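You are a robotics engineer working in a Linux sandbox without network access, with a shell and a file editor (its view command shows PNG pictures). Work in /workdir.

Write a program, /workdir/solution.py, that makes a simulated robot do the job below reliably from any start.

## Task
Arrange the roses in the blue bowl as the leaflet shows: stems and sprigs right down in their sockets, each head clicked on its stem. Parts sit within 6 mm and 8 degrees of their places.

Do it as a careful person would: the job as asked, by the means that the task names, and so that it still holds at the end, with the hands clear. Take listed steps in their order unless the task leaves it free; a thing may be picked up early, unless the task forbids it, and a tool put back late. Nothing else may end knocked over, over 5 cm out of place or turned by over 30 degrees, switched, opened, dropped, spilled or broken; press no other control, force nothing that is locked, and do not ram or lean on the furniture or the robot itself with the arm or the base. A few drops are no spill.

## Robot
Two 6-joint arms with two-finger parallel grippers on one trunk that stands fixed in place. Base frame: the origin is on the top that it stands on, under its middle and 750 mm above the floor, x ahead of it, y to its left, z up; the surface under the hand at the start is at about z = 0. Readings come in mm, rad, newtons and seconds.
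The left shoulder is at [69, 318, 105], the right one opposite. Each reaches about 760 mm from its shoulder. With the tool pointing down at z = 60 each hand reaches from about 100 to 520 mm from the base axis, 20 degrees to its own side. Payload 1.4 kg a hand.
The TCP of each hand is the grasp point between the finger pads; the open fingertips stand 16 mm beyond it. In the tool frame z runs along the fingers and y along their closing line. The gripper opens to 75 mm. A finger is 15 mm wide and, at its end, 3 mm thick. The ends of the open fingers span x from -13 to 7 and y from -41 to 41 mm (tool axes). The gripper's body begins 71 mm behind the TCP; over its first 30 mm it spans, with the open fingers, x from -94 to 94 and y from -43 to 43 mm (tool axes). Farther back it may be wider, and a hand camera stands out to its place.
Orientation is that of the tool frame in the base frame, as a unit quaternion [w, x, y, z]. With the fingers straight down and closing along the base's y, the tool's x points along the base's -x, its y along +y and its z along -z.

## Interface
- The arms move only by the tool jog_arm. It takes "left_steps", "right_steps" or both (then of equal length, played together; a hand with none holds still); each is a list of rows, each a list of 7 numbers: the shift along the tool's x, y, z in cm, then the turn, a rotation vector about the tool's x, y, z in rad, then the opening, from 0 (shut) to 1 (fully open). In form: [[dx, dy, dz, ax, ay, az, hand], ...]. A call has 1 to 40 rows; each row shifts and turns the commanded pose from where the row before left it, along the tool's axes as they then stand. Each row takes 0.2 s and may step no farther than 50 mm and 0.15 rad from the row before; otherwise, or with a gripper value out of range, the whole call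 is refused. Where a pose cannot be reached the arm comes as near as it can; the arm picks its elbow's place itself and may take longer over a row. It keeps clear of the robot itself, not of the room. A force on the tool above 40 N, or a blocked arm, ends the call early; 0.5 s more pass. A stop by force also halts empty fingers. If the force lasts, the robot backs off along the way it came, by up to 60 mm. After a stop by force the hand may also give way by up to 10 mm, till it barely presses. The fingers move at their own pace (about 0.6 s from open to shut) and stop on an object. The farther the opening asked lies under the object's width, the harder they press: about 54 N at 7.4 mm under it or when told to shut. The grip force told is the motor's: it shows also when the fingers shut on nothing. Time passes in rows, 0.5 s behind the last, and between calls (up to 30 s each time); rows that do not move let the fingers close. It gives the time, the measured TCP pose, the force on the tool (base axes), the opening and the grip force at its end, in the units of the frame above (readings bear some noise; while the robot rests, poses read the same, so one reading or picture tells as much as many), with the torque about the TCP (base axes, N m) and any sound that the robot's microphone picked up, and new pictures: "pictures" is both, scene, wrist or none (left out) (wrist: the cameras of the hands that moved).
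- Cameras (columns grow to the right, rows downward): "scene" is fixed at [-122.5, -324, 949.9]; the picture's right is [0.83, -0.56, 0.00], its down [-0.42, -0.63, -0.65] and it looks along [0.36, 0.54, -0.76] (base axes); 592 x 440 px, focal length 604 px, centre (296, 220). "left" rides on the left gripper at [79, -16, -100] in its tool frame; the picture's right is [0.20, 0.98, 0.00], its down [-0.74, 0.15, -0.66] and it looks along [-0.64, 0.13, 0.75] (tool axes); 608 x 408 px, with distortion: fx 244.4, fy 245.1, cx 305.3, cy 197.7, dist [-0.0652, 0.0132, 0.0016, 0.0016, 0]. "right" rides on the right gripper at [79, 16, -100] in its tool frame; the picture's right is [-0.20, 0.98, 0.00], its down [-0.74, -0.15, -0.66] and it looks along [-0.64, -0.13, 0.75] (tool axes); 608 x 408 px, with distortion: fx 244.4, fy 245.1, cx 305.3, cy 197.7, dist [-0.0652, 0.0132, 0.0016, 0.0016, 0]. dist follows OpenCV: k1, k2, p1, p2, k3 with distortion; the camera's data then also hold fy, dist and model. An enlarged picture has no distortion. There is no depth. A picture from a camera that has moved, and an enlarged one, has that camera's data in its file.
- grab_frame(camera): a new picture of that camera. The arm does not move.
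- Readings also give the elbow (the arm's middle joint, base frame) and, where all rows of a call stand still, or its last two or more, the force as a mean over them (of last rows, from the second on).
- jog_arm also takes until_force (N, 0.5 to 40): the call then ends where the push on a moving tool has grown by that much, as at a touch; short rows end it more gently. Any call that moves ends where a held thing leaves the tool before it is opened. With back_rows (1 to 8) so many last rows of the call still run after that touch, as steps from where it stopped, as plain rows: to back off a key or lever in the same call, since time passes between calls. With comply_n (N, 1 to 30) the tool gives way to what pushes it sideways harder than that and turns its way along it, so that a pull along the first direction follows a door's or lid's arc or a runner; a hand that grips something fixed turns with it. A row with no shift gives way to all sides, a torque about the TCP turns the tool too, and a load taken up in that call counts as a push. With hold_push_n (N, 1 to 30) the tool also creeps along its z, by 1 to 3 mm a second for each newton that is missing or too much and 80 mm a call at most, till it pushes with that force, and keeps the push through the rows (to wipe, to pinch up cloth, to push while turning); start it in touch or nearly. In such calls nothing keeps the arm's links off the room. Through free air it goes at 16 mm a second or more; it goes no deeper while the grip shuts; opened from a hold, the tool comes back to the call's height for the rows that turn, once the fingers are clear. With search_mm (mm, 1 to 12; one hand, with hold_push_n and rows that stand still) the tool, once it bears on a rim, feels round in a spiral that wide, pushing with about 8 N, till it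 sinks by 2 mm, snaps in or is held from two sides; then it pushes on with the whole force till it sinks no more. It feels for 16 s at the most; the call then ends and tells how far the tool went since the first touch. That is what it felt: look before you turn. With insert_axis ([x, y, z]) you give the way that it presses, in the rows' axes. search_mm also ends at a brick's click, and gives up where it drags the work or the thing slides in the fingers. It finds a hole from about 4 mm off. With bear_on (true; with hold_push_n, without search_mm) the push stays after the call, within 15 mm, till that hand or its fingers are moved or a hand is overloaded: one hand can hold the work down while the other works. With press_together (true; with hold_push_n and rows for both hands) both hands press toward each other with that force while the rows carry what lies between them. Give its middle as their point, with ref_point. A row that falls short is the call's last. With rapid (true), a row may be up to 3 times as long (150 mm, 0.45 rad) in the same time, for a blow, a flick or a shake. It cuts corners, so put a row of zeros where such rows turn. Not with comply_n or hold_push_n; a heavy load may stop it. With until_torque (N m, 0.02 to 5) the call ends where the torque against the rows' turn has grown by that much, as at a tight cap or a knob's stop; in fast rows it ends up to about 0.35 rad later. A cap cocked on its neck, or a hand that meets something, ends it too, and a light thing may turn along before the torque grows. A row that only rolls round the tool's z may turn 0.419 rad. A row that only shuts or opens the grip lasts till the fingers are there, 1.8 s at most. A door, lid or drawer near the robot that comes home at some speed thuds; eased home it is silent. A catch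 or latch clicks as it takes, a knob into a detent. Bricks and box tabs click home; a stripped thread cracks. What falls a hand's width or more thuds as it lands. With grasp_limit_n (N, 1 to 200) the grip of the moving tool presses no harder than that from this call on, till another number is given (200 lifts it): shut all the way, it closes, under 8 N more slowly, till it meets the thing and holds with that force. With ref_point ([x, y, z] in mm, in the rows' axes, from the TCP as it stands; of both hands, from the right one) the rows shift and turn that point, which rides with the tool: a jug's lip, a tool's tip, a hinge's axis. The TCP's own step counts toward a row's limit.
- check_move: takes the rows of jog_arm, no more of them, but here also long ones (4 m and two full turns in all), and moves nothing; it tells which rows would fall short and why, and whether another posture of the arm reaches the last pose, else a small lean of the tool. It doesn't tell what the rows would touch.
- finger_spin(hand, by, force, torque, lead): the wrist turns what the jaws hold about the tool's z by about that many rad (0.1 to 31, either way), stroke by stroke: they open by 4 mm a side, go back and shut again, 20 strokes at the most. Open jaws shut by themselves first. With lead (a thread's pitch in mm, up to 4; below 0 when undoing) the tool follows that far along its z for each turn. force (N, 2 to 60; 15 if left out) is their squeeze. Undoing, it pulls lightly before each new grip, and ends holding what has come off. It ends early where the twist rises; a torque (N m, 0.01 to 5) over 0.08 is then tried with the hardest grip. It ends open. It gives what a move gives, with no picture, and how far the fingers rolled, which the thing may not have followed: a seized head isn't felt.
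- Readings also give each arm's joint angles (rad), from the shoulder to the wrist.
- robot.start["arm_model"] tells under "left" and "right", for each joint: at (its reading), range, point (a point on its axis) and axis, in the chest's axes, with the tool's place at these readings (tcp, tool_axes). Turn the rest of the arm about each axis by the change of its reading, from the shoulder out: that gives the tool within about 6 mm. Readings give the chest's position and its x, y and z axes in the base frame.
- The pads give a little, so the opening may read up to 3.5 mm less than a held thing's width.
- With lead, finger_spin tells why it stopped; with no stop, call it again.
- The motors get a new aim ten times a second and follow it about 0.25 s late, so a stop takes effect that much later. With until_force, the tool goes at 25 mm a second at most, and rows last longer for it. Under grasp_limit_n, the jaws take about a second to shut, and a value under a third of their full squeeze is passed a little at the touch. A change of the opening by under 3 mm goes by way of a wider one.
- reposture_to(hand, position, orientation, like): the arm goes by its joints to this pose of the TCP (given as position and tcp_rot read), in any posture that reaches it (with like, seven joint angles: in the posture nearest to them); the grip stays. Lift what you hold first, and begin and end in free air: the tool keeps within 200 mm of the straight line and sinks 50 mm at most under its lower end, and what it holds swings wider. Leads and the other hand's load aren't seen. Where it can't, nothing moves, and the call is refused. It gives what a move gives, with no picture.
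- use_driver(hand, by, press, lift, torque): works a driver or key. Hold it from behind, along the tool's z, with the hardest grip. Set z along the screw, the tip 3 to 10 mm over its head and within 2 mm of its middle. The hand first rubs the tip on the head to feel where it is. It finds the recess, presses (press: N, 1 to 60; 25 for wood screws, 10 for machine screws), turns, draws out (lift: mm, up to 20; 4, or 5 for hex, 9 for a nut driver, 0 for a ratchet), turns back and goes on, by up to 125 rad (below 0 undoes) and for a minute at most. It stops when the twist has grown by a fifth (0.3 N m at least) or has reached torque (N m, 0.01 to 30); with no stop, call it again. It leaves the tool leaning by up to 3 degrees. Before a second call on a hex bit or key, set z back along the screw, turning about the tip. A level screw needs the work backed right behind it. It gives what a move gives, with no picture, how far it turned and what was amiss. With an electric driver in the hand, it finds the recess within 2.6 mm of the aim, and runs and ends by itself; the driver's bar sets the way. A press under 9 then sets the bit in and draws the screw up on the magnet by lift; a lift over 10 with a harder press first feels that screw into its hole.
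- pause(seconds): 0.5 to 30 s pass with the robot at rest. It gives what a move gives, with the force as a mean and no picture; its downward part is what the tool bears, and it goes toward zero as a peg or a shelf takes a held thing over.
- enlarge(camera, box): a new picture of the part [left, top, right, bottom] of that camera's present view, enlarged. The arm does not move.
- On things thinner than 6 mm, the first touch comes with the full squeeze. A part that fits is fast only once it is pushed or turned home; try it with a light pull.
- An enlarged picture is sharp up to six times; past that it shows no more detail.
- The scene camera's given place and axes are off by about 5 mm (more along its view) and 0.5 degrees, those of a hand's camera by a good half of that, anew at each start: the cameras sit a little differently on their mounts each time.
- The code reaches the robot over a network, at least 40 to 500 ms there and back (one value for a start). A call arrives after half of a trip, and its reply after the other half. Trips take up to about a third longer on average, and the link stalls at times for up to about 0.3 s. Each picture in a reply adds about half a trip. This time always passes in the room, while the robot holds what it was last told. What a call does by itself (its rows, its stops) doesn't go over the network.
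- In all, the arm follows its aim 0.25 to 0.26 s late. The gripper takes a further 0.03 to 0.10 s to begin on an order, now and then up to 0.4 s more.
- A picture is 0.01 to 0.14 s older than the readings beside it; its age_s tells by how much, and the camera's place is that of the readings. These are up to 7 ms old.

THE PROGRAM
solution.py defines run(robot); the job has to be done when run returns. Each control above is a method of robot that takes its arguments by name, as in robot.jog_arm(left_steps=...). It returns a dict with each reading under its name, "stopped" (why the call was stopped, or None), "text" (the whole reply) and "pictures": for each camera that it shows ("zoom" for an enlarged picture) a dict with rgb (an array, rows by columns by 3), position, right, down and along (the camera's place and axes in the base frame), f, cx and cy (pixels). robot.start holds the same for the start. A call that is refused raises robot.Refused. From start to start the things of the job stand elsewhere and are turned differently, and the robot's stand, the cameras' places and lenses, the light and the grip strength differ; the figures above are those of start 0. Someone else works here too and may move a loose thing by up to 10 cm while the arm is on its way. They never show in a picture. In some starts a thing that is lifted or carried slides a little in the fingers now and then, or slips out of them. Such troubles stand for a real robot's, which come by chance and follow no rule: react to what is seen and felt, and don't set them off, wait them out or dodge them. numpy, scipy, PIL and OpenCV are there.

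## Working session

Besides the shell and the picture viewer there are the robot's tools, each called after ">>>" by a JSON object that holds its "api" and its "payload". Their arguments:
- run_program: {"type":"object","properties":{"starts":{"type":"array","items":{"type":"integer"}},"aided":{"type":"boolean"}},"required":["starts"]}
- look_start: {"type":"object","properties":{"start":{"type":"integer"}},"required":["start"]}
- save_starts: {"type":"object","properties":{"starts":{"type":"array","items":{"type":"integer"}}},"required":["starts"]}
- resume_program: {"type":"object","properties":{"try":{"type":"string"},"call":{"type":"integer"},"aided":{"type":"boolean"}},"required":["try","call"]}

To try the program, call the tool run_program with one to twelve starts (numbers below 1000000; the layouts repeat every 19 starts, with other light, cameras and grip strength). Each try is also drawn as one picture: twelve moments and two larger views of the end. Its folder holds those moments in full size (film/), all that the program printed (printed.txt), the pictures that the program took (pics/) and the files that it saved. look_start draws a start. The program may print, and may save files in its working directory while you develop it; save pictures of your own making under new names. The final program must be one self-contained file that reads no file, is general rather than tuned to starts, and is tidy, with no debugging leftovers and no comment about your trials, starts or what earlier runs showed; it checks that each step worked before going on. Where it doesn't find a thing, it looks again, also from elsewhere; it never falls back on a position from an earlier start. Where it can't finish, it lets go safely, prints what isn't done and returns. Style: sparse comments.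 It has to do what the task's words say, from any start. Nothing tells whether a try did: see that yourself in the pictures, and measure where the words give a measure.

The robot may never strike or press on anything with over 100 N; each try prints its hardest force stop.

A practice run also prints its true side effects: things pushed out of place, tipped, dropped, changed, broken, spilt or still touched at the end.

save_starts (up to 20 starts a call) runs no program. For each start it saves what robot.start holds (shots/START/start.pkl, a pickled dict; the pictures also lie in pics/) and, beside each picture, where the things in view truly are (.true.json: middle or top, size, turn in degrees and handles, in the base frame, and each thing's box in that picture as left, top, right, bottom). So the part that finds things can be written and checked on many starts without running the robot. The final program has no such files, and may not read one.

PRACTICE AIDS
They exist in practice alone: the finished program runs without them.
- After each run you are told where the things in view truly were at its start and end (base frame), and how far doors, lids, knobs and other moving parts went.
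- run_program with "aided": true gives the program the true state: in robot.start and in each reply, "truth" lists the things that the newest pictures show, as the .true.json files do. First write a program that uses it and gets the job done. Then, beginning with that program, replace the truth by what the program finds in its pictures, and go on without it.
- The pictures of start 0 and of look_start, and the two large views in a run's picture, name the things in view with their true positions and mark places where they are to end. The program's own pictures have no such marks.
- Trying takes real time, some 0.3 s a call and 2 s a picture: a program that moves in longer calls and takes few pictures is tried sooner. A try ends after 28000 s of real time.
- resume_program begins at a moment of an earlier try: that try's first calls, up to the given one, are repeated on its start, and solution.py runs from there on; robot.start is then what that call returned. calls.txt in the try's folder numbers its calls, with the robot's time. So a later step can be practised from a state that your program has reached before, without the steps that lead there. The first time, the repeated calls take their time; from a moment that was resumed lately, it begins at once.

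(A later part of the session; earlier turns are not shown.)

```bash
cd /workdir; sed -n 400,780p src/f_job.py
```

```text
                self.loose.remove(plan.part)
                plan.arm.back_out()
                return slot
        raise Trouble('the ends of the %s cannot be told apart' % kind.name)

    def reversed(self, view, stem, listed):
        """Whether a lying stem has its peg where its foot was taken to be. The scene camera helps out."""
        answer = peg_first(view, stem.line)
        if answer is None:
            view = self.look(None, stem.line.at(STEM.length / 2), 70, [listed], tag='pre')
            line = sight_loose(view, stem)
            answer = line and peg_first(view, line)
        if answer is None:
            raise Trouble('the ends of the stem cannot be told apart')
        return answer

    def grasp(self, plan):
        """Takes the part after a close look. Gives False if that shows a stem to lie the other way round."""
        arm, part, kind = plan.arm, plan.part, plan.part.kind
        arm.opening = plan.opening
        self.travel(arm, arm.joints_for(screw(plan.way) @ plan.pose))
        if part.upright and not arm.shows(arm.pose, part.line.at(kind.length * .45)):
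            arm.shift(-plan.way / 2)
        view = self.look(arm, part.line.at(kind.length * .55), 45 if kind in HEADS else 65 if part.upright else 85, [part], tag='pre')
        line = sight_loose(view, part)
        if line is None:
            self.misses.append(part.spot)
            raise Trouble('the %s is not where it was' % kind.name)
        if kind is STEM and not part.upright and self.reversed(view, Part(kind, line), part):
            part.line = Line(line.at(kind.length), -line.axis)
            return False
        pose = screw(line.foot - part.line.foot, turn_onto(part.line.axis, line.axis), part.line.foot) @ plan.pose
        part.line = line
        arm.approach(pose, not part.upright and kind not in HEADS)
        arm.grip(0)
        LOG('grip', arm.width)  #dev
        if not plan.width * .95 - 2.8 < arm.width < plan.width + 5:
            self.misses.append(part.spot)
            raise Trouble('the fingers missed the %s' % kind.name)
        arm.held, arm.taken = Part(kind, line.moved(inverse(arm.pose)), .06 if line.axis[2] > .99 else .15), (part, arm.pose)
        arm.way_out = arm.joints_for(screw(plan.way) @ arm.pose)
        return True

    def free_places(self, kind, room):
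        """Ways in which a part could rest, clear of all else, on the board or on the table in front of it."""
        parts, centre = [], self.table.centre
        strip = np.array([(80, centre[1] - 260), (centre[0] + BOARD[0, 0] - 10, centre[1] + 100)])
        for (low, high), level in [(centre[:2] + BOARD + [[25], [-25]], BOARD_Z), (strip, 0)] * 1500:
            rise = self.random.choice(list(HEAD_RESTS)[:3]) if kind in HEADS else RESTING[kind]
            axis = heading(self.random.uniform(0, 2 * np.pi)) * np.sqrt(1 - rise ** 2) + rise * UP
            part = Part(kind, Line(np.r_[self.random.uniform(low, high), 0] - axis * kind.length / 2, axis))
            part = part.moved(screw((level - part.bottom) * UP))
            centres, radii = beads(part.capsules())
            inside = np.all((centres[:, :2] > low + radii[:, None]) & (centres[:, :2] < high - radii[:, None]))
            if inside and (capsule_gaps(centres, room.capsules).min(1) - radii).min() > 12:
                parts.append(part)
        return parts[:200]

    def put_down(self, arm, slots=()):
        """Lays the held part on a free spot, from where it can be taken to one of the slots; or else back where it was."""
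        kind, room, opening = arm.held.kind, self.room(arm, mate=False, touch=6), min(arm.width + 16, 75)
        hold, options = -arm.held.line.foot @ arm.held.line.axis, []
        for height, part in product((0, 14, 28, 50), self.free_places(kind, room)):
            poses = holding(arm.held.line, part.raised(hold, height))
            scores = room.rate(arm, poses, np.outer([0, RISE], UP), opening)
            if scores.max() > 0:
                use = max((plan.score for plan in self.prospects([part], slots).values()), default=0) if slots else 1
                options.append((use * .5 ** (height / 20), part, poses[scores.argmax()]))
                LOG('  option', height, use)  #dev
                if options[-1][0] > .6 / len(options) ** 1.5 or len(options) > 40:
                    break
        _, part, pose = max(options, key=lambda option: option[0], default=(0, *arm.taken))
        LOG('put down', part.line, _, len(options))  #dev
        self.make_way(arm, arm.joints_for(pose[None]))
        self.travel(arm, arm.joints_for(screw(RISE * UP) @ pose))
        try:
            arm.approach(pose, True)
        except Trouble:
            if arm.carried.bottom > BOARD_Z + 15:
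                raise
        arm.grip(opening)
        arm.held = None
        self.loose.append(part)
        self.sure = kind not in HEADS  # a head rolls
        arm.back_out()

    # -------- placing

    def watch(self, arm, slot, pose, sides):
        """Joint angles from which the other hand's camera sees the seat from a new side, and how good that is."""
        kind, seat = slot[0], self.seat(slot)
        room = Room(self.obstacles(), self.table)
        for shift in (0 * UP, (kind.depth + HOVER) * seat.axis, withdrawal(kind, seat, pose)):
            room.add_arm(arm, arm.joints_for(screw(shift) @ pose), arm.width + 10)
        hand = widened(arm.body(arm.joints_for(screw(seat.axis * (kind.depth + 8)) @ pose)), -4)

        def quality(eyes):
            sight = unit(eyes - seat.foot)
            apart = norm(np.cross(unit(np.cross(seat.axis, sight))[:, None], np.array(sides)), axis=2).min(1)
            level = 1 - np.clip(abs(sight @ seat.axis - (0 if kind in HEADS else .25)) - .2, 0, 1) * 2
            over_rim = 1 if kind in HEADS else np.clip(unit(eyes - self.middle)[:, 2] / .18, .2, 1)
            return 4 * self.openness(eyes, slot, hand) * np.minimum(apart / .85, 1) * np.maximum(level, 0) * over_rim

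        best = viewpoint(arm.mate, seat.foot, room, quality, INNER)
        return best if best[0] > 2.3 else max(best, viewpoint(arm.mate, seat.foot, room, quality, OUTER), key=lambda option: option[0])

    def stage(self, arm, slot):
        """Brings the held part over its seat, with the other hand watching."""
        kind, seat = slot[0], self.seat(slot)
        poses, scores = self.places(arm, slot, arm.held.line)
        scores = scores * self.random.uniform(.8, 1, len(scores))
        best, least = (-np.inf, None, poses[scores.argmax()]), scores.max() * .4
        while scores.max() > least and best[0] < 3.2:
            k = scores.argmax()
            own = unit(np.cross(seat.axis, (poses[k] @ arm.true_mount())[:3, 3] - seat.foot))
            best = max(best, (*self.watch(arm, slot, poses[k], [own]), poses[k]), key=lambda option: option[0])
            scores[(k + np.arange(-1, 2)) % len(scores)] = 0
        worth, watcher, pose = best
        LOG('stage', slot[1], arm.name, least / .4, worth)  #dev
        if worth > .8 and self.room(arm.mate).clearance(arm.mate, watcher[None], 75)[0] > 15:
            self.travel(arm.mate, watcher, False)
        self.travel(arm, arm.joints_for(screw(seat.axis * (kind.depth + HOVER)) @ pose))
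        arm.way_out = arm.aim
        if worth > .8 and norm(arm.mate.q - watcher) > .08:
            self.travel(arm.mate, watcher, False)

    def sight(self, looker, arm, slot):
        """Marks for the held part and, if it is a head, for its stem, from one camera; and that view's own error."""
        stem, seat, part = self.placed.get((STEM, slot[1])), self.seat(slot), arm.carried
        shown = not looker or looker.shows(looker.pose, seat.at(-4))
        reach = 5 + 80 * part.doubt
        if shown and stem:
            view = self.look(looker, seat.at(5), 48, [arm.held, stem], tag='aim')
            top = sight_stem(view, stem.line)
            if top:
                return sight_foot(view, part, reach), top, .15 if looker else .35
        elif shown:
            view = self.look(looker, (seat.at(45) + self.middle) / 2, 68, [arm.held], tag='aim')
            screens, view.screens = view.screens, np.concatenate([view.screens, widened(part.capsules(), 2)])
            if self.fix(view) or self.fix(view, 10):
                view.screens = screens
                return sight_foot(view, arm.carried, reach), [], .15 if looker else .35
        if looker is arm and not stem:
            return sight_foot(self.look(arm, part.line.at(35), 60, [arm.held], tag='aim'), part, reach), [], .8
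        return [], [], 0

    def measure(self, arm, slot, tolerance):
        """Finds the held part over its seat, from as many sides as it takes. Gives its error in the vaguest direction."""
        kind, seat, held = slot[0], self.seat(slot), arm.held
        hold = -held.line.foot @ held.line.axis
        between = (hold, arm.pose[:3, 1], -held.line.at(hold)[1], 2.5 if kind in HEADS else 1.5)

        def fit(marks):
            return bend_line(arm.carried.line, [between] + marks, hold, 3, held.doubt, 3)

        marks, tops, known = [], [], np.eye(3) / 9 + 1e3 * np.outer(seat.axis, seat.axis)
        sides = [unit(np.cross(seat.axis, arm.mate.camera[:3, 3] - seat.foot))]
        for turn, looker in enumerate((arm, arm.mate, None, arm.mate, arm.mate)):
            if turn > 2:
                worth, q = self.watch(arm, slot, screw(-seat.axis * (kind.depth + 8)) @ arm.pose, sides)
                if worth < .8 or norm(q - looker.q) < .08 or not self.travel(looker, q, False):
                    break
                sides.append(unit(np.cross(seat.axis, looker.camera[:3, 3] - seat.foot)))
            found, top, blur = self.sight(looker, arm, slot)
            found, top = ([(*mark[:3], np.hypot(mark[3], blur)) for mark in group] for group in (found, top))
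            LOG('  sight', turn, [(round(m[0]), round(float(m[2]), 2)) for m in found], [(round(m[0]), round(float(m[2]), 2)) for m in top], 'chi %.0f' % (fit(marks + found)[1] - fit(marks)[1]), blur)  #dev
            if found and fit(marks + found)[1] < fit(marks)[1] + (150 if kind in HEADS else 40):
                (a, side, _, _), b = found[0], found[1][0]
                marks, tops = marks + found, tops + top
                known += np.outer(side, side) / ((.15 * np.hypot(a, b) / (b - a)) ** 2 + blur ** 2)
                values, directions = np.linalg.eigh(known)
                vague, sides = directions[:, 0] / np.sqrt(values[0]), [directions[:, 1]]
                if norm(vague) < tolerance:
                    break
        if not marks:
            raise Trouble('the %s does not show over its seat' % kind.name)
        if tops:
            stem = self.placed[STEM, slot[1]]
            stem.line = bend_line(stem.line, tops, 10, 3, .04, 2)[0]
        held.line = fit(marks)[0].moved(inverse(arm.pose))
        held.doubt = .02 if norm(vague) < 1 else held.doubt
        return vague

    def hover(self, arm, seat):
        """Sets the held part's foot just over a seat."""
        line, run_up = arm.carried.line, seat.axis * (HOVER - 7)
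        arm.settle(screw(seat.at(7) - line.foot, turn_onto(line.axis, seat.axis), line.foot) @ arm.pose, run_up, .6)
        arm.way_out = arm.joints_for(screw(run_up) @ arm.pose)

    def align(self, arm, slot, tolerance):
        """Measures and corrects till the held part lies over its seat. Gives the error that may be left."""
        for attempt in range(5):
            vague = self.measure(arm, slot, tolerance if attempt else 1.2)
            line, seat = arm.carried.line, self.seat(slot)
            miss, slant, height = seat.gap(line.foot), angle(line.axis, seat.axis), (line.foot - seat.foot) @ seat.axis
            LOG('align', across(line.foot - seat.foot, seat.axis), 'slant %.1f height %.1f' % (slant / DEG, height), arm.held.spot, arm.held.line.axis, norm(vague))  #dev
            if attempt and miss < 3.5 and slant < 4 * DEG and height < 12:
                return vague
            self.hover(arm, seat)
        raise Trouble('the %s does not come to lie over its seat' % slot[0].name)

    def push(self, arm, seat, depth, force=0., shake=0.):
        """Sends the held part's foot to that depth, pressing along the seat with that force. Gives the depth reached."""
        pose = screw(0, turn_onto(arm.carried.line.axis, seat.axis)) @ arm.pose
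        pose = screw(seat.at(-depth) - arm.held.line.moved(pose).foot) @ pose
        goal = arm.bearing(arm.straight(pose, 50)[-1], seat.at(-depth), -force * seat.axis)
        arm.play(arm.between(arm.aim, goal, .06) + (arm.wiggle(goal, shake) if shake else []))
        reached = (seat.foot - arm.carried.line.foot) @ seat.axis
        LOG('push', depth, force, shake, 'reached %.1f' % reached, across(arm.carried.line.foot - seat.foot, seat.axis), arm.force, arm.width, arm.heard)  #dev
        return reached

    def insert(self, arm, seat):
        """Pushes the held part home. Tells whether it went home, and whether it went in at all."""
        kind, line = arm.held.kind, arm.carried.line
        if seat.gap(line.foot) > 1 or angle(line.axis, seat.axis) > 2 * DEG or (line.foot - seat.foot) @ seat.axis < 3:
            self.hover(arm, seat)
        entry = 8 if kind in HEADS else 12
        reached = self.push(arm, seat, entry)
        if reached < entry - 3.5 and seat.gap(arm.carried.line.foot) < 3:
            reached = self.push(arm, seat, entry, shake=.7)
        if reached < entry - 4.5 or seat.gap(arm.carried.line.foot) > 3:
            return False, False
        if kind not in HEADS:
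            reached = self.push(arm, seat, 20)
            if seat.gap(arm.carried.line.foot) < 4:
                reached = self.push(arm, seat, kind.depth)
        for force, shake in ((3, 0), (5, .5), (8, .7)):
            if reached < kind.depth + 5 and seat.gap(arm.carried.line.foot) < 4:
                reached = self.push(arm, seat, min(reached + 1, kind.depth), force, shake)
                if 'snap' in arm.heard if kind in HEADS else reached > kind.depth - 3:
                    return True, True
        return False, reached < kind.depth + 5

    def release(self, arm, slot):
        arm.play(arm.straight(arm.pose, 5))
        arm.grip(arm.width + 11)
        arm.held = None
        self.placed[slot] = self.seated(slot)
        pose = arm.true_pose(arm.aim)
        arm.way_out = arm.joints_for(screw(withdrawal(slot[0], self.seat(slot), pose)) @ pose)
        arm.back_out()

    def check(self, arm, slot):
        """Looks whether the part has stayed in its seat, and how it leans there."""
        part = self.placed[slot]
        where = part.line.at(part.kind.length * .6), 66, self.parts_in(slot)
        views = [self.look(looker, *where, tag='done') for looker in (arm, arm.mate)]
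        if not (self.stands(slot, views) or self.stands(slot, views + [self.look(None, *where, tag='done')])):
            raise Trouble('the %s does not show in its seat' % part.kind.name)
        if part.kind not in HEADS:
            marks = [sight_stem(view, part.line) if part.kind is STEM
                     else trace_rod(view, part.line, SPRIG.radius, (40, 80), 5, swing=.1) for view in views]
            line = bend_line(part.line, sum(marks, []), 10, 1.5, .04, 1)[0]
            LOG('lean', [len(m) for m in marks], line.at(122) - part.line.at(122))  #dev
            part.line = line
        LOG('seated', slot[0].name, slot[1])  #dev

    def place(self, arm, slot, setbacks):
        """Tries the measured spot, then spots round it or, if the part goes in but sticks, other slants."""
        self.stage(arm, slot)
        arm.held.doubt = max(arm.held.doubt, .06 + .04 * (setbacks % 4))
        for tolerance in (.55, .35):
            vague = self.align(arm, slot, tolerance)
            if norm(vague) > (1.3 if setbacks < 2 else 4):
                raise Trouble('the %s shows from too few sides' % slot[0].name)
            seat, arm.heard = self.seat(slot), ''
            step, aside = unit(vague) * np.clip(norm(vague) * 2.5, 1.5, 2.4), np.cross(seat.axis, unit(vague))
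            offsets = [0 * step, step, -step, 1.5 * aside, -1.5 * aside, 2 * step, -2 * step]
            slants = [k * arm.pose[:3, 1] * (5 if slot[0] in HEADS else 2) * DEG for k in (0, 1, -1)]
            while offsets and slants:
                home, entered = self.insert(arm, Line(seat.foot + offsets[0], rot(slants[0]) @ seat.axis))
                if home:
                    self.release(arm, slot)
                    return self.check(arm, slot)
                if seat.gap(arm.carried.line.foot) > norm(offsets[0]) + 4:
                    break
                (slants if entered else offsets).pop(0)
            self.hover(arm, seat)
        raise Trouble('the %s does not go home' % slot[0].name)

    # -------- the whole

    def open_slots(self, kind, indices):
        """The slots of a step that can be filled next, the farthest first."""
        slots = [(kind, i) for i in indices if (kind, i) not in self.placed and (kind not in HEADS or (STEM, i) in self.placed)]
        return sorted(slots, key=lambda slot: -min(norm(self.seat(slot).foot - a.pivots[0]) for a in self.arms))

    def advance(self, kind, slots, setbacks):
        """Brings one more part to its place, or lays the held one down for a better grasp."""
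        if self.carrier and (self.carrier.held.kind is not kind or setbacks % 4 == 3):
            return self.put_down(self.carrier, slots * (self.carrier.held.kind is kind))
        wanted = None if self.carrier else self.fetch(kind, slots)
        arm = self.carrier
        scores = [self.places(arm, s, arm.held.line)[1].max() * self.promise(arm, s) * (9 if s == wanted else 1) for s in slots]
        slot = slots[np.argmax(scores)] if max(scores) > 0 else wanted
        self.attempts[arm, slot] += 1
        if max(scores) > 0:
            self.place(arm, slot, setbacks)
        else:
            self.put_down(arm, slots)

    def free_hands(self):
        """Brings both hands into free air, and notes a part that has left the fingers."""
        reply = self.robot.pause(seconds=.5)
        for arm in self.arms:
            arm.read(reply)
            if arm.held and arm.width < arm.held.kind.radius:
                arm.held = None
                self.misses.append(np.r_[arm.pose[:2, 3], 20])
            with suppress(Trouble):
                if not arm.held and arm.opening == 0:
                    arm.grip(arm.width + 20)
                arm.back_out()
                arm.rest()

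    def recover(self):
        self.free_hands()
        if self.carrier:
            self.find_bowl()
        else:
            self.survey()
        self.sure = True

    def work(self):
        """Does the steps in their order. A step is given up after too many setbacks in a row."""
        self.find_bowl()
        for arm in self.arms:
            arm.follow([arm.aim - vec(0, .4, 0, 0, 0, 0)])
        setbacks, inspected, step = dict.fromkeys(STEPS, 0), False, STEPS[0]
        for _ in range(80):
            try:
                if not self.sure:
                    self.recover()
                done = len(self.placed)
                steps = [s for s in STEPS if setbacks[s] < 11 and self.open_slots(*s)]
                if steps:
                    step, inspected = steps[0], False
                    self.advance(step[0], self.open_slots(*step), setbacks[step])
                    setbacks[step] = 0 if len(self.placed) > done else setbacks[step] + 1
                elif inspected or self.carrier:
                    return
                else:
                    self.survey(INSPECTION)
                    inspected, self.sure = True, len(self.placed) >= done
            except (Trouble, self.robot.Refused) as trouble:
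                print(trouble)
                LOG('TROUBLE', trouble)  #dev
                setbacks[step] += 1
                self.sure = False

    def leave(self):
        """Lays down what is still held, and parks the arms."""
        for _ in range(4):
            try:
                if not self.sure:
                    self.free_hands()
                self.sure = False
                if self.carrier:
                    self.park(self.carrier.mate)
                    self.put_down(self.carrier)
                if all([self.park(arm) for arm in self.arms]):
                    return
            except (Trouble, self.robot.Refused) as trouble:
                print(trouble)
        print('Not done: bringing the hands clear')


def run(robot):
    job = Job(robot)
    try:
        job.work()
        job.leave()
    except (Trouble, robot.Refused) as trouble:
        print(trouble)
    for kind, index in SLOTS:
        if (kind, index) not in job.placed:
            print('Not done: a %s for a %s socket' % (kind.name, SOCKETS[index].colour))
```

```bash
cd /workdir; cat src/b_arm.py; grep -n -i -E "TROUBLE|seated|DROP|inject|bowl moved|Traceback|Error" runs/031_start436/out.txt | cut -c1-170 | head -80
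```

```text
# ---------------------------------------------------------------- arms

class Arm:
    """One arm. Joint angles count from the square posture; 'true' poses come from a calibration by its camera."""

    JOINTS = [0, 1, 3, 4, 5, 6]
    SQUARE = vec(0, 0, 90, 0, 90, 0) * DEG
    AXES = np.array([UP, EY, EY, EY, -UP, EX])
    # joint zeros, sag of the three pitch joints, shift and turn of the base, shift and turn of the camera
    SPREAD = np.r_[vec(1, 1.2, 1.5, 3, 2.5, 3.5, .6, .6, .3) * DEG, 8, 8, 4, vec(.4, .4, .8) * DEG, 2, 2, 2, [.35 * DEG] * 3]
    STIFFNESS = vec(80, 80, 80, 10, 10, 10) * 1e3  # N mm / rad
    WIGGLE = .012 * vec(1, 1, -1, 1, 1, 1)
    # a finger in slices, in the tool frame: z, least x, greatest x, half its thickness
    FINGER = ((13, -10, 4, 3), (7, -14, 3, 4), (-1, -21, 2, 5), (-11, -29, 1, 6.5),
              (-23, -38, -2, 9), (-38, -52, -5, 12), (-57, -85, -7, 14))

    def __init__(self, robot, name):
        self.robot, self.name = robot, name
        model = robot.start['arm_model'][name]
        at, limits, points, axes = (np.array(model[k], float)[self.JOINTS] for k in ('at', 'range', 'point', 'axis'))
        chest = np.array(robot.start['chest position'])
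        T, self.pivots, self.sign = np.eye(4), np.zeros((6, 3)), np.ones(6)
        for i in range(6):
            self.pivots[i] = apply(T, points[i] + chest)
            self.sign[i] = np.sign(T[:3, :3] @ axes[i] @ self.AXES[i])
            T = T @ screw(0, unit(axes[i]) * (self.SQUARE[i] - at[i]), points[i] + chest)
        self.tool = frame(np.array([-UP, EY, EX]).T, apply(T, model['tcp'] + chest))
        self.pivots[:, 1] = self.tool[1, 3] = self.pivots[0, 1]
        self.pivots[4:, 2] = self.pivots[3, 2]
        self.limits = np.sort((limits - self.SQUARE[:, None]) * self.sign[:, None], axis=1)
        self.limits[2, 0], self.limits[4] = -1.05, (-1.48, 1.48)  # short of a straight elbow and a locked wrist
        self.params, self.fixes = np.zeros(len(self.SPREAD)), []
        self.read(robot.start)
        self.mount = inverse(self.fk(self.q)) @ picture_pose(robot.start['pictures'][name])
        self.aim, self.opening, self.heard = self.q, 75., ''
        self.held = self.taken = self.mate = self.way_out = None

    def read(self, reply):
        q = (np.array(reply[self.name + '_joint angles'])[self.JOINTS] - self.SQUARE) * self.sign
        spots = self.fk(q + np.r_[np.zeros((1, 6)), 1e-5 * np.eye(6)])[:, :3, 3]
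        self.q = q + np.linalg.pinv((spots[1:] - spots[0]).T / 1e-5) @ (reply[self.name + '_position'] - spots[0])
        self.width = reply[self.name + '_gripper_width']
        self.force = np.array(reply[self.name + '_wrist_force'])

    def links(self, q):
        T, out = np.eye(4), []
        for i, (axis, pivot) in enumerate(zip(self.AXES, self.pivots)):
            K = np.cross(np.eye(3), axis)
            a = q[..., i, None, None]
            R = np.eye(3) + np.sin(a) * K + (1 - np.cos(a)) * (K @ K)
            T = T @ frame(R, pivot - R @ pivot)
            out.append(T)
        return out

    def fk(self, q):
        return self.links(q)[-1] @ self.tool

    def ik(self, T):
        """Joint angles for tool poses; NaN where the arm is too short."""
        base, shoulder, elbow, wrist, cross = self.pivots[:5]
        D = T @ inverse(self.tool)
        w = D[..., :3, :3] @ cross + D[..., :3, 3] - base
        yaw = np.arctan2(w[..., 1], w[..., 0])
        R = rot(-np.multiply.outer(yaw, UP)) @ D[..., :3, :3]
        pitch = np.arctan2(-R[..., 2, 0], R[..., 0, 0])
        pitch = np.where(pitch < -2, pitch + 2 * np.pi, pitch)
        x = np.hypot(w[..., 0], w[..., 1]) + base[0] - shoulder[0] - (cross - wrist)[0] * np.cos(pitch)
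        z = w[..., 2] + base[2] - shoulder[2] + (cross - wrist)[0] * np.sin(pitch)
        upper, fore = norm(elbow - shoulder), norm(wrist - elbow)
        with np.errstate(invalid='ignore'):
            bend = np.arccos((x * x + z * z - upper ** 2 - fore ** 2) / (2 * upper * fore))
        lift = np.arctan2(x, z) - np.arctan2(fore * np.sin(bend), upper + fore * np.cos(bend))
        bend = bend - np.arctan2((wrist - elbow)[0], (wrist - elbow)[2])
        side = -np.arcsin(np.clip(R[..., 1, 0], -1, 1))
        return np.stack([yaw, lift, bend, pitch - lift - bend, side, np.arctan2(-R[..., 1, 2], R[..., 1, 1])], -1)

    def margin(self, q):
        """How far the joints are from their limits and the wrist from the base's axis, in rad."""
        room = np.minimum(q - self.limits[:, 0], self.limits[:, 1] - q).min(-1)
        slant, spans = np.cumsum(q[..., 1:4], -1), np.diff(self.pivots[1:5], axis=0)
        ahead = np.cos(slant) @ spans[:, 0] + np.sin(slant) @ spans[:, 2]
        return np.nan_to_num(np.minimum(room, (ahead + 5) / 250), nan=-1)

    def bent(self, q, p):
        slant = np.cumsum(q[..., 1:4], -1)
        lever = np.stack([np.sin(slant[..., 0]), np.cos(slant[..., 1] - .24), np.cos(slant[..., 2])], -1)
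        extra = np.zeros(np.broadcast_shapes(q.shape, p[..., :6].shape))
        extra[..., 1:4] = p[..., 6:9] * lever
        return q + p[..., :6] + extra

    def stand(self, p):
        R = rot(p[..., 12:15])
        return frame(R, self.pivots[0] - R @ self.pivots[0] + p[..., 9:12])

    def true_pose(self, q, p=None):
        p = self.params if p is None else p
        return self.stand(p) @ self.fk(self.bent(q, p))

    def true_mount(self, p=None):
        p = self.params if p is None else p
        return self.mount @ frame(rot(p[..., 18:21]), p[..., 15:18])

    def joints_for(self, T):
        goal = self.ik(inverse(self.stand(self.params)) @ T)
        q = goal - self.params[:6]
        for _ in range(2):
            q = q + goal - self.bent(q, self.params)
        return q

    @property
    def pose(self):
        return self.true_pose(self.q)

    @property
    def camera(self):
        return self.pose @ self.true_mount()

    @property
    def carried(self):
        return self.held.moved(self.pose)

    def shows(self, poses, point):
        """Whether a point lies well inside the camera's picture at these tool poses."""
        c = (inverse(poses @ self.true_mount()) @ np.r_[point, 1])[..., :3]
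        return (abs(c[..., 0]) < c[..., 2]) & (abs(c[..., 1]) < .73 * c[..., 2])

    def learn(self, camera, pivot, covariance):
        """Adds a measured camera pose (covariance of shift and turn about pivot) and fits the calibration anew."""
        self.fixes.append((self.q, camera, pivot, covariance + np.diag(vec(*[.35] * 3, *[.12 * DEG] * 3) ** 2)))
        del self.fixes[10:-30]
        self.calibrate()

    def calibrate(self):
        q, cameras, pivots, covariances = (np.array(x) for x in zip(*self.fixes))
        weights = np.linalg.inv(np.linalg.cholesky(covariances))
        n = len(self.SPREAD)
        for _ in range(3):
            p = self.params + np.r_[np.zeros((1, n)), 1e-3 * np.diag(self.SPREAD)]
            E = self.true_pose(q, p[:, None]) @ self.true_mount(p[:, None]) @ inverse(cameras)
            shift = (E[..., :3, :3] @ pivots[..., None])[..., 0] + E[..., :3, 3] - pivots
            r = (weights @ np.concatenate([shift, rotvec(E[..., :3, :3])], -1)[..., None])[..., 0]
            r = r / np.sqrt(1 + dot(r[0], r[0]) / 40)[:, None] ** (len(q) > 3)
            r = np.c_[r.reshape(n + 1, -1), p / self.SPREAD]
            self.params = self.params - np.linalg.lstsq((r[1:] - r[0]).T / 1e-3, r[0], rcond=None)[0] * self.SPREAD

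    def shape(self, opening):
        """Capsules round the links in the square posture: [(link, capsules)], the fingers first."""
        base, shoulder, elbow, wrist = self.pivots[:4]
        lens = self.mount[:3, 3] + vec(3, 0, -10)
        fingers = [capsule(vec(a, y, z), vec(b, y, z), r) for z, a, b, r in self.FINGER for y in vec(1, -1) * (opening / 2 + r)]
        hand = [capsule(vec(-80, y, -78), vec(-14, y, -78), 20) for y in (-22, 22)]
        hand += [capsule(vec(-44, 0, -105), vec(-44, 0, -170), 31), capsule(vec(-10, 0, -122), lens, 8), capsule(lens, lens, 19)]
        joint = [capsule(vec(-85, 0, -166), vec(-112, 0, -166), 35), capsule(vec(-44, 0, -205), vec(-44, 0, -240), 37)]
        stand = [capsule(base + vec(x, -85, -22), base + vec(x, 85, -22), 25) for x in (-18, 18)] + [capsule(base, base + 44 * UP, 58)]
        fingers, hand, joint = (moved_capsules(self.tool, np.array(c)) for c in (fingers, hand, joint))
        return [(5, fingers), (5, hand), (3, joint), (2, capsule(elbow + 30 * UP, wrist, 40)[None]),
                (1, capsule(shoulder, elbow, 42)[None]), (6, np.array(stand))]

    def frames(self, q, true=True):
        p = self.params * true
        stand = self.stand(p)
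        return [stand @ T for T in self.links(self.bent(q, p))] + [stand]

    def body(self, q=None, opening=None, true=True):
        frames = self.frames(self.q if q is None else q, true)
        return np.concatenate([moved_capsules(frames[i], c) for i, c in self.shape(self.width if opening is None else opening)])

    def rows(self, path):
        T = self.fk(np.array([self.aim, *path]))
        D = inverse(T[:-1]) @ T[1:]
        return {self.name + '_steps': np.c_[D[:, :3, 3] / 10, rotvec(D[:, :3, :3]), np.full(len(D), self.opening / 75)].tolist()}

    def play(self, path, **options):
        """Commands joint angles, one set a row."""
        for k in range(0, len(path), 40):
            chunk = path[k:k + 40]
            reply = self.robot.jog_arm(**self.rows(chunk), **options)
            self.read(reply)
            self.mate.read(reply)
            self.heard += ' ' + str(reply.get('heard', ''))
            self.aim = chunk[-1]
            if reply['stopped'] or 'out of reach' in reply['text']:
                self.aim = self.q
                raise Trouble('the %s arm was stopped: %s' % (self.name, reply['stopped'] or 'out of reach'))

    def can_play(self, path):
        text = self.robot.check_move(**self.rows(path[:40]))['text']
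        LOG('check', self.name, text[:300], self.aim, path[-1]) if 'every row is in reach' not in text else 0  #dev
        return 'fall short' not in text

    def between(self, a, b, pace=1.):
        T = self.fk(a + np.linspace(0, 1, 9)[:, None] * (b - a))
        D = inverse(T[:-1]) @ T[1:]
        size = max(norm(D[:, :3, 3], axis=1).max() / 45, norm(rotvec(D[:, :3, :3]), axis=1).max() / .135)
        n = int(8 * size / pace) + 1
        return list(a + np.arange(1, n + 1)[:, None] / n * (b - a))

    def straight(self, T, step):
        """Joint angles along a straight line from the commanded pose to T."""
        start = self.true_pose(self.aim)
        shift, turn = T[:3, 3] - start[:3, 3], rotvec(T[:3, :3] @ start[:3, :3].T)
        n = int(max(norm(shift) / step, norm(turn) / .08)) + 1
        u = np.arange(1, n + 1)[:, None] / n
        path = self.joints_for(frame(rot(turn * u) @ start[:3, :3], start[:3, 3] + shift * u))
        if self.margin(path).min() < 0:
            raise Trouble('the %s arm cannot reach along the way' % self.name)
        return list(path)

    def bearing(self, q, point, force):
        """The command under which the soft arm, held up at q, presses with this force at this point."""
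        T = self.true_pose(q + np.r_[np.zeros((1, 6)), 1e-5 * np.eye(6)])
        spots = apply(T @ inverse(T[0]), point[None])[:, 0]
        return q + (spots[1:] - spots[0]) / 1e-5 @ force / self.STIFFNESS

    def wiggle(self, q, size=1., rows=6):
        """Rows that shake the joints out of their friction, so that they come to rest on q."""
        return [q + size * self.WIGGLE * (-1) ** k * (1 - k / rows) for k in range(rows)] + [q]

    def follow(self, way):
        """Goes through way points in joint angles, as far as the robot finds them in reach."""
        if norm(self.pose[:3, 3] - self.true_pose(self.aim)[:3, 3]) > 14:
            LOG('resync', self.name, self.pose[:3, 3] - self.true_pose(self.aim)[:3, 3])  #dev
            self.aim = self.q
        path = [q for a, b in zip([self.aim] + way, way) for q in self.between(a, b, .6 if self.held else .8) + [b]]
        for k in range(0, len(path), 40):
            if not self.can_play(path[k:]):
                return False
            self.play(path[k:k + 40])
        return True

    def back_out(self):
        """Leaves a tight place by the straight way that it came."""
        goal, self.way_out = self.way_out, None
        if goal is not None:
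            self.play(self.straight(self.true_pose(goal), 10))

    def shift(self, by, step=10):
        self.play(self.straight(screw(by) @ self.true_pose(self.aim), step))

    def rest(self):
        """In free air, takes the place where the arm comes to rest as the one that was commanded."""
        self.play(self.wiggle(self.aim))
        LOG('rest', self.name, self.pose[:3, 3] - self.true_pose(self.aim)[:3, 3]) if norm(self.pose[:3, 3] - self.true_pose(self.aim)[:3, 3]) > 5 else 0  #dev
        self.aim = self.q

    def settle(self, T, run_up, tolerance):
        """Goes straight to a pose. The joints lag, so it repeats the same run-up with the miss made up for."""
        goal, lag, last = self.joints_for(T), 0, None
        tip = self.held.line.foot if self.held else np.zeros(3)
        for _ in range(3):
            path = self.straight(screw(run_up) @ T, 12)
            self.play(path + path[-1:] + self.between(path[-1], goal, .06))
            miss = apply(self.pose, tip) - apply(T, tip)
            LOG('settle', self.name, _, miss) if norm(miss) > (6, 3, 2)[_] else 0  #dev
            if norm(miss) > 22 or norm(miss) > 7 and last is not None and miss @ last > .6 * last @ last:
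                self.aim = goal + lag
                raise Trouble('something is in the way of the %s hand' % self.name)
            self.aim, lag, last = self.q, lag + goal - self.q, miss
            if norm(across(miss, unit(run_up))) < tolerance and norm(miss) < 2.5:
                break

    def approach(self, T, touch):
        """Goes straight to a pose in a tight place; with touch, down till the fingertips or the load bear lightly."""
        if not self.can_play(self.straight(T, 12)):
            raise Trouble('the %s arm cannot get there' % self.name)
        self.way_out = self.aim
        self.settle(screw(12 * touch * UP) @ T, 14 * unit(self.pose[:3, 3] - T[:3, 3]), 1.5)
        if touch:
            self.shift(-19 * UP, 4)
            self.play(self.straight(screw(-2 * UP) @ self.pose, 10))

    def grip(self, opening, **options):
        self.opening = float(np.clip(opening, 0, 75))
        self.play([self.aim], **options)
32:[79 118s cpu39] TROUBLE the left arm was stopped: let go for a test
73:[182 282s cpu79] seated stem 0
89:[212 327s cpu85] seated stem 2
105:[241 369s cpu89] seated stem 1
123:[273 422s cpu95] seated stem 3
140:[302 465s cpu100] seated stem 4
141:[302 465s cpu101] TROUBLE no stem is within reach
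158:[376 562s cpu135] TROUBLE no stem is within reach
176:[446 674s cpu173] TROUBLE no stem is within reach
195:[516 790s cpu204] TROUBLE no stem is within reach
212:[586 901s cpu238] TROUBLE no stem is within reach
232:[656 1012s cpu279] TROUBLE no stem is within reach
251:[726 1131s cpu317] TROUBLE no stem is within reach
270:[796 1241s cpu348] TROUBLE no stem is within reach
290:[866 1343s cpu386] TROUBLE no stem is within reach
306:[936 1447s cpu417] TROUBLE no stem is within reach
323:[1006 1554s cpu455] TROUBLE no stem is within reach
347:[1090 1703s cpu499] TROUBLE the left arm was stopped: let go for a test
383:[1216 1916s cpu550] seated sprig 6
401:[1249 1971s cpu556] seated sprig 8
408:[1262 1989s cpu558] TROUBLE the left arm was stopped: let go for a test
433:[1357 2160s cpu602] TROUBLE the fingers missed the sprig
435:[1366 2173s cpu603] bowl moved [ 17.08 -30.21   0.  ] 5.29
457:[1450 2328s cpu661] TROUBLE the sprig is not where it was
480:[1542 2503s cpu737] TROUBLE the sprig is not where it was
507:[1633 2670s cpu812] TROUBLE the sprig is not where it was
533:[1728 2838s cpu870] TROUBLE the fingers missed the sprig
536:[1737 2854s cpu871] bowl moved [-1.53 39.74  0.  ] -2.64
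626:[1871 3135s cpu1010] TROUBLE the left arm cannot reach along the way
666:[1896 3217s cpu1062] TROUBLE the sprig is not where it was
699:[2004 3419s cpu1111] Traceback (most recent call last):
733:ValueError: cannot reshape array of size 0 into shape (0,newaxis)
```

```bash
cd /workdir; cat src/a_base.py; cat sol_slip.py; cat sol_dev.py; cat /tmp/dr.sh
```

```text
"""Arranges the roses in the blue bowl. One hand sets each part while the other hand's camera watches from the side.

Lengths are in mm. A part is a line: its foot and the unit axis from its foot to its top.
"""
from collections import Counter, namedtuple
from contextlib import suppress
from functools import cached_property
from itertools import permutations, product

import cv2
import numpy as np
from scipy.ndimage import gaussian_filter1d, map_coordinates, maximum_filter
from scipy.optimize import least_squares
from scipy.spatial.transform import Rotation

cv2.setNumThreads(1)
norm = np.linalg.norm
DEG = np.pi / 180
EX, EY, UP = np.eye(3)


class Trouble(Exception):
    pass


# ---------------------------------------------------------------- geometry

def vec(*x):
    return np.array(x, float)


def unit(v):
    return v / (norm(v, axis=-1, keepdims=True) + 1e-12)


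def dot(a, b):
    return np.sum(a * b, axis=-1)


def across(v, axis):
    return v - dot(v, axis)[..., None] * axis


def angle(a, b):
    return np.arccos(np.clip(dot(unit(a), unit(b)), -1, 1))


def normals(axis):
    u = unit(np.cross(axis, UP if abs(axis[2]) < .9 else EX))
    return u, np.cross(axis, u)


def rot(w):
    w = np.asarray(w, float)
    return Rotation.from_rotvec(w.reshape(-1, 3)).as_matrix().reshape(w.shape + (3,))


def rotvec(R):
    return Rotation.from_matrix(R.reshape(-1, 3, 3)).as_rotvec().reshape(R.shape[:-1])


def turn_onto(a, b):
    return unit(np.cross(a, b)) * angle(a, b)


def frame(R=np.eye(3), p=np.zeros(3)):
    T = np.zeros(np.broadcast_shapes(np.shape(R)[:-2], np.shape(p)[:-1]) + (4, 4))
    T[..., :3, :3], T[..., :3, 3], T[..., 3, 3] = R, p, 1
    return T


def inverse(T):
    R = np.swapaxes(T[..., :3, :3], -1, -2)
    return frame(R, -(R @ T[..., :3, 3:])[..., 0])


def apply(T, p):
    return p @ np.swapaxes(T[..., :3, :3], -1, -2) + (T[:3, 3] if T.ndim == 2 else T[:, None, :3, 3])


def screw(shift, turn=np.zeros(3), pivot=np.zeros(3)):
    R = rot(turn)
    return frame(R, pivot - R @ pivot + shift)


def heading(a):
    return np.stack([np.cos(a), np.sin(a), 0 * a], -1)


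class Line(namedtuple('Line', 'foot axis')):
    def at(self, s):
        return self.foot + np.multiply.outer(s, self.axis)

    def moved(self, T):
        return Line(apply(T, self.foot), T[:3, :3] @ self.axis)

    def slid(self, s):
        return Line(self.at(s), self.axis)

    def gap(self, p):
        return norm(across(p - self.foot, self.axis), axis=-1)


def capsule(a, b, radius):
    return np.r_[a, b, radius]


def moved_capsules(T, capsules):
    return np.c_[apply(T, capsules[:, :3]), apply(T, capsules[:, 3:6]), capsules[:, 6]]


def beads(capsules):
    """Spheres that fill the capsules: centres and radii."""
    rows = np.concatenate([np.linspace(np.r_[c[:3], c[6]], c[3:], int(np.ceil(norm(c[3:6] - c[:3]) / (5 + c[6]))) + 1) for c in capsules])
    return rows[:, :3], rows[:, 3]


def capsule_gaps(points, capsules):
    """Distances from points (..., 3) to the skins of capsules (n, 7), as (..., n)."""
    points, capsules = np.float32(points), np.float32(capsules)
    a, u = capsules[:, :3], capsules[:, 3:6] - capsules[:, :3]
    uu = dot(u, u) + 1e-6
    along = points @ u.T - dot(a, u)
    t = np.clip(along / uu, 0, 1)
    square = dot(points, points)[..., None] - 2 * points @ a.T + dot(a, a) - 2 * t * along + t * t * uu
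    return np.sqrt(np.maximum(square, 0)) - capsules[:, 6]


def hits(starts, sights, capsules):
    """How far along each line of sight each capsule is met, as (lines, capsules); inf where it is missed."""
    length = norm(capsules[:, 3:6] - capsules[:, :3], axis=1)
    u = unit(capsules[:, 3:6] - capsules[:, :3])
    w, sight = starts[..., None, :] - capsules[:, :3], sights[:, None]
    k = dot(sight, u)
    t = np.clip((dot(w, u) - k * dot(w, sight)) / np.maximum(1 - k * k, 1e-6), 0, length)
    near = t[..., None] * u - w
    s = dot(near, sight)
    return np.where((norm(near - s[..., None] * sight, axis=2) < capsules[:, 6]) & (s > 0), s, np.inf)


def screened(points, eye, capsules):
    """Which of the capsules stand between the eye and each point, as (points, capsules)."""
    return hits(points, unit(eye - points), capsules) < norm(eye - points, axis=1)[:, None]


def widened(capsules, by):
    return capsules + np.r_[np.zeros(6), by]


def sphere(count):
    """Directions spread evenly, from straight up to straight down."""
    z = np.linspace(1, -1, count)
    return heading(np.arange(count) * 2.39996) * np.sqrt(1 - z * z)[:, None] + np.outer(z, UP)
import sys
sys.path.insert(0,'/workdir')
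import harness, main
def run(robot):
    harness.S.rate,harness.S.left=.3,3
    harness.wrap(robot, main.run)
import sys
sys.path.insert(0,'/workdir')
import harness, main
def run(robot):
    harness.wrap(robot, main.run)
#!/bin/bash
# dr.sh tag n [lying]
export DRY=/tmp/dry_$1; python3 /workdir/tools/stub.py $2 "${3:-{\}}" > /tmp/dry_$1.txt 2>&1
echo "== $1 $2: $(grep -c seated $DRY/out.txt) seated; $(tail -1 $DRY/out.txt | cut -d']' -f1); low: $(grep ' plan ' $DRY/out.txt | awk '$(NF-3)<0.12{printf "%s%s/%s%s:%s ",$5,$NF,substr($(NF-2),1,1),int($(NF-1)),$(NF-3)}') w: $(grep ' stage ' $DRY/out.txt | awk '$NF<2.5{printf "%s:%s ",$5,$NF}')"
grep -E 'TROUBLE|put down|Error' $DRY/out.txt | cut -c1-160 | head -8
```

```bash
cd /workdir; sed -n '141,158p;401,460p' runs/031_start436/out.txt | cut -c1-220; sed -n '690,735p' runs/031_start436/out.txt | cut -c1-200
```

```text
[302 465s cpu101] TROUBLE no stem is within reach
[311 485s cpu102] bowl [318.15 206.45  85.  ] -0.00
[376 562s cpu113] stands white head 3 13 0.11
[376 562s cpu114] stands red head 0 16 0.11
[376 562s cpu121] rod 0.73 0.61 sprig [426.52 299.17   8.  ] [0. 0. 1.]
[376 562s cpu121] rod 0.71 0.83 sprig [498.55 293.85   8.  ] [0. 0. 1.]
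[376 562s cpu121] rod 0.68 0.89 sprig [423.82 127.49   8.  ] [0. 0. 1.]
[376 562s cpu122] rod 0.89 0.92 stem [448.93 264.96  11.  ] [-0.74  0.67  0.  ]
[376 562s cpu124] head red head [506.    52.79   0.  ] [0.63 0.39 0.34 0.33]
[376 562s cpu126] head red head [503.   139.79   0.  ] [0.64 0.38 0.3  0.36]
[376 562s cpu127] head red head [152.   100.79   0.  ] [0.87 0.44 0.45 0.48]
[376 562s cpu128] head red head [329.   475.79   0.  ] [0.3  0.26 0.29 0.16]
[376 562s cpu130] head white head [419.    52.79   0.  ] [0.67 0.39 0.4  0.31]
[376 562s cpu132] head white head [338.    55.79   0.  ] [0.69 0.36 0.43 0.36]
[376 562s cpu133] head white head [509.   220.79   0.  ] [0.39 0.25 0.28 0.17]
[376 562s cpu134] head white head [452.   475.79   0.  ] [0.12 0.15 0.02 0.03]
[376 562s cpu134] stock 10 spr [427 299   8]; spr [499 294   8]; spr [424 127   8]; ste [449 265  11][-0.74  0.67  0.  ]; red [155  99   2]; red [498 139   8]; red [498  55   9]; whi [331  55  11]; whi [413  55  12]; whi
[376 562s cpu135] TROUBLE no stem is within reach
[1249 1971s cpu556] seated sprig 8
[1249 1971s cpu556] plan sprig [421.83 127.07   8.  ] 0.56 left 28.00 7
[1254 1983s cpu557] sight [ 0.01 -0.03 -0.03]
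[1257 1987s cpu557] grip 29.40
[1258 1989s cpu557] stage 7 left 17.34 3.48
[1258 1989s cpu557] route left [35.46 17.62] 25 3
[1260 1989s cpu557] FAULT: let go at [308.5, 277.0, 331.7] 29.40
[1262 1989s cpu558] TROUBLE the left arm was stopped: let go for a test
[1270 2007s cpu558] bowl [318.13 206.52  85.  ] -0.01
[1350 2119s cpu573] stands white head 3 15 0.14
[1350 2119s cpu574] stands red head 0 18 0.12
[1350 2119s cpu582] rod 0.68 0.49 sprig [320.53 238.12   8.  ] [0. 0. 1.]
[1350 2119s cpu582] rod 0.58 0.45 sprig [322.21 239.19   8.  ] [0. 0. 1.]
[1350 2119s cpu582] rod 0.53 0.23 sprig [308.47 245.45   8.  ] [0. 0. 1.]
[1350 2119s cpu582] rod 0.51 0.30 sprig [319.63 251.45   8.  ] [0. 0. 1.]
[1350 2119s cpu582] rod 0.46 0.57 sprig [317.8  238.48   8.  ] [0. 0. 1.]
[1350 2119s cpu582] rod 0.43 0.51 sprig [320.24 237.4    8.  ] [0. 0. 1.]
[1350 2119s cpu583] rod 0.92 0.97 stem [365.17 343.95  11.  ] [ 0.75 -0.66  0.  ]
[1350 2119s cpu583] rod 0.90 0.81 sprig [323.01 254.39  66.  ] [ 0.07 -0.59  0.8 ]
[1350 2119s cpu584] rod 0.71 0.91 sprig [276.77 195.25 157.24] [ 0.39  0.54 -0.74]
[1350 2119s cpu587] head red head [500.   139.79   0.  ] [0.76 0.46 0.39 0.43]
[1350 2119s cpu589] head red head [503.    52.79   0.  ] [0.76 0.44 0.34 0.41]
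[1350 2119s cpu591] head red head [152.   100.79   0.  ] [0.87 0.42 0.43 0.48]
[1350 2119s cpu593] head red head [329.   475.79   0.  ] [0.31 0.23 0.21 0.17]
[1350 2119s cpu595] head white head [419.    55.79   0.  ] [0.67 0.38 0.38 0.35]
[1350 2119s cpu597] head white head [506.   223.79   0.  ] [0.46 0.28 0.27 0.23]
[1350 2119s cpu599] head white head [335.    55.79   0.  ] [0.66 0.35 0.41 0.42]
[1350 2119s cpu601] head white head [452.   475.79   0.  ] [0.13 0.05 0.03 0.02]
[1350 2119s cpu601] stock 9 ste [365 344  11][ 0.75 -0.66  0.  ]; spr [323 254  66]; spr [277 195 157][ 0.39  0.54 -0.74]; red [154  99   2]; red [498  55   9]; red [498 139   8]; whi [414  55  11]; whi [331  55  10]; wh
[1350 2119s cpu602] plan sprig [323.01 254.39  66.  ] 0.00 right 36.00 7
[1353 2154s cpu602] sight [ 0.82 -3.15 -2.7 ]
[1357 2160s cpu602] grip 3.10
[1357 2160s cpu602] TROUBLE the fingers missed the sprig
[1366 2173s cpu603] bowl [314.64 205.03  85.  ] 5.31
[1366 2173s cpu603] bowl moved [ 17.08 -30.21   0.  ] 5.29
[1447 2292s cpu618] stands white head 3 16 0.15
[1447 2292s cpu633] rod 0.76 0.75 sprig [312.62 233.63   8.  ] [0. 0. 1.]
[1447 2292s cpu633] rod 0.58 0.20 sprig [308.03 244.3    8.  ] [0. 0. 1.]
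[1447 2292s cpu633] rod 0.54 0.62 sprig [311.35 235.41   8.  ] [0. 0. 1.]
[1447 2292s cpu633] rod 0.51 0.69 sprig [311.21 234.47   8.  ] [0. 0. 1.]
[1447 2292s cpu633] rod 0.48 0.75 sprig [312.66 233.62   8.  ] [0. 0. 1.]
[1447 2292s cpu634] rod 0.43 0.75 sprig [312.62 233.63   8.  ] [0. 0. 1.]
[1447 2292s cpu634] rod 0.95 1.05 stem [363.46 340.24  11.  ] [ 0.79 -0.61  0.  ]
[1447 2292s cpu636] rod 0.87 0.64 sprig [313.8  257.79  70.17] [ 0.13 -0.63  0.76]
[1447 2292s cpu636] rod 0.71 0.77 sprig [314.26 249.34  65.33] [-0.37 -0.39  0.84]
[1447 2292s cpu637] rod 0.57 0.87 sprig [316.26 263.04  72.25] [-0.13 -0.5   0.85]
[1447 2292s cpu640] head red head [503.   139.79   0.  ] [0.71 0.45 0.36 0.42]
[1447 2292s cpu642] head red head [503.    52.79   0.  ] [0.71 0.46 0.38 0.37]
[1447 2292s cpu645] head red head [152.   100.79   0.  ] [0.9  0.47 0.49 0.53]
[1447 2292s cpu647] head red head [329.   472.79   0.  ] [0.32 0.24 0.23 0.18]
[1447 2292s cpu650] head white head [419.    55.79   0.  ] [0.67 0.39 0.39 0.33]
[1447 2292s cpu653] head white head [335.    55.79   0.  ] [0.69 0.36 0.41 0.41]
[1447 2292s cpu656] head white head [506.   223.79   0.  ] [0.43 0.27 0.23 0.22]
[1447 2292s cpu659] head white head [449.   475.79   0.  ] [0.14 0.11 0.04 0.05]
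[1447 2292s cpu659] stock 10 ste [363 340  11][ 0.79 -0.61  0.  ]; spr [314 258  70]; spr [314 249  65]; spr [316 263  72]; red [155  99   2]; red [498  55   9]; red [497 138   8]; whi [331  55  11]; whi [413  56  12]; w
[1447 2292s cpu661] plan sprig [314.26 249.34  65.33] 0.00 left 28.00 7
[1450 2328s cpu661] TROUBLE the sprig is not where it was
[1457 2339s cpu663] bowl [314.64 205.03  85.  ] 5.32
[1538 2466s cpu699] rod 0.72 0.56 sprig [310.62 236.68   8.  ] [0. 0. 1.]
[1538 2466s cpu699] rod 0.66 0.55 sprig [310.69 236.68   8.  ] [0. 0. 1.]
[1988 3382s cpu1105] slides [np.float64(-10.0)]
[1994 3392s cpu1105] grip 27.70
[1995 3394s cpu1109] stage 7 right 3.23 1.92
[1995 3394s cpu1109] route left [116.46  39.25] 11 2
[2002 3419s cpu1110]   sight 0 [] [] chi 0 0.80
[2003 3419s cpu1110]   sight 1 [(5, 2.07), (55, -0.71)] [] chi 1 0.15
[2004 3419s cpu1110] fix None 0 False 0.00
[2004 3419s cpu1111] fix None 10 False 12.13
[2004 3419s cpu1111]   sight 2 [] [] chi 0 0
[2004 3419s cpu1111] Traceback (most recent call last):
  File "/workdir/harness.py", line 40, in wrap
    try: fn(Spy(robot))
         ~~^^^^^^^^^^^^
  File "/workdir/main.py", line 2044, in run
    job.work()
    ~~~~~~~~^^
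  File "/workdir/main.py", line 2011, in work
    self.advance(step[0], self.open_slots(*step), setbacks[step])
    ~~~~~~~~~~~~^^^^^^^^^^^^^^^^^^^^^^^^^^^^^^^^^^^^^^^^^^^^^^^^^
  File "/workdir/harness.py", line 77, in advance
    return _advance(self,*a)
  File "/workdir/main.py", line 1971, in advance
    self.place(arm, slot, setbacks)
    ~~~~~~~~~~^^^^^^^^^^^^^^^^^^^^^
  File "/workdir/main.py", line 1936, in place
    vague = self.align(arm, slot, tolerance)
  File "/workdir/main.py", line 1866, in align
    vague = self.measure(arm, slot, tolerance if attempt else 1.2)
  File "/workdir/main.py", line 1833, in measure
    worth, q = self.watch(arm, slot, screw(-seat.axis * (kind.depth + 8)) @ arm.pose, sides)
               ~~~~~~~~~~^^^^^^^^^^^^^^^^^^^^^^^^^^^^^^^^^^^^^^^^^^^^^^^^^^^^^^^^^^^^^^^^^^^
  File "/workdir/main.py", line 1777, in watch
    best = viewpoint(arm.mate, seat.foot, room, quality, INNER)
  File "/workdir/main.py", line 1008, in viewpoint
    worth = quality(eyes)
  File "/workdir/main.py", line 1775, in quality
    return 4 * self.openness(eyes, slot, hand) * np.minimum(apart / .85, 1) * np.maximum(level, 0) * over_rim
               ~~~~~~~~~~~~~^^^^^^^^^^^^^^^^^^
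  File "/workdir/main.py", line 1582, in openness
    return openness(eyes, points, widened(np.concatenate([tubes, extra, *parts]), 6), widened(greens[greens[:, 6] < 20], 5))
  File "/workdir/main.py", line 1036, in openness
    return (seen * (1 - .5 * muddled)).reshape(count, -1).mean(1)
           ~~~~~~~~~~~~~~~~~~~~~~~~~~~~~~~~~~~^^^^^^^^^^^
ValueError: cannot reshape array of size 0 into shape (0,newaxis)
```

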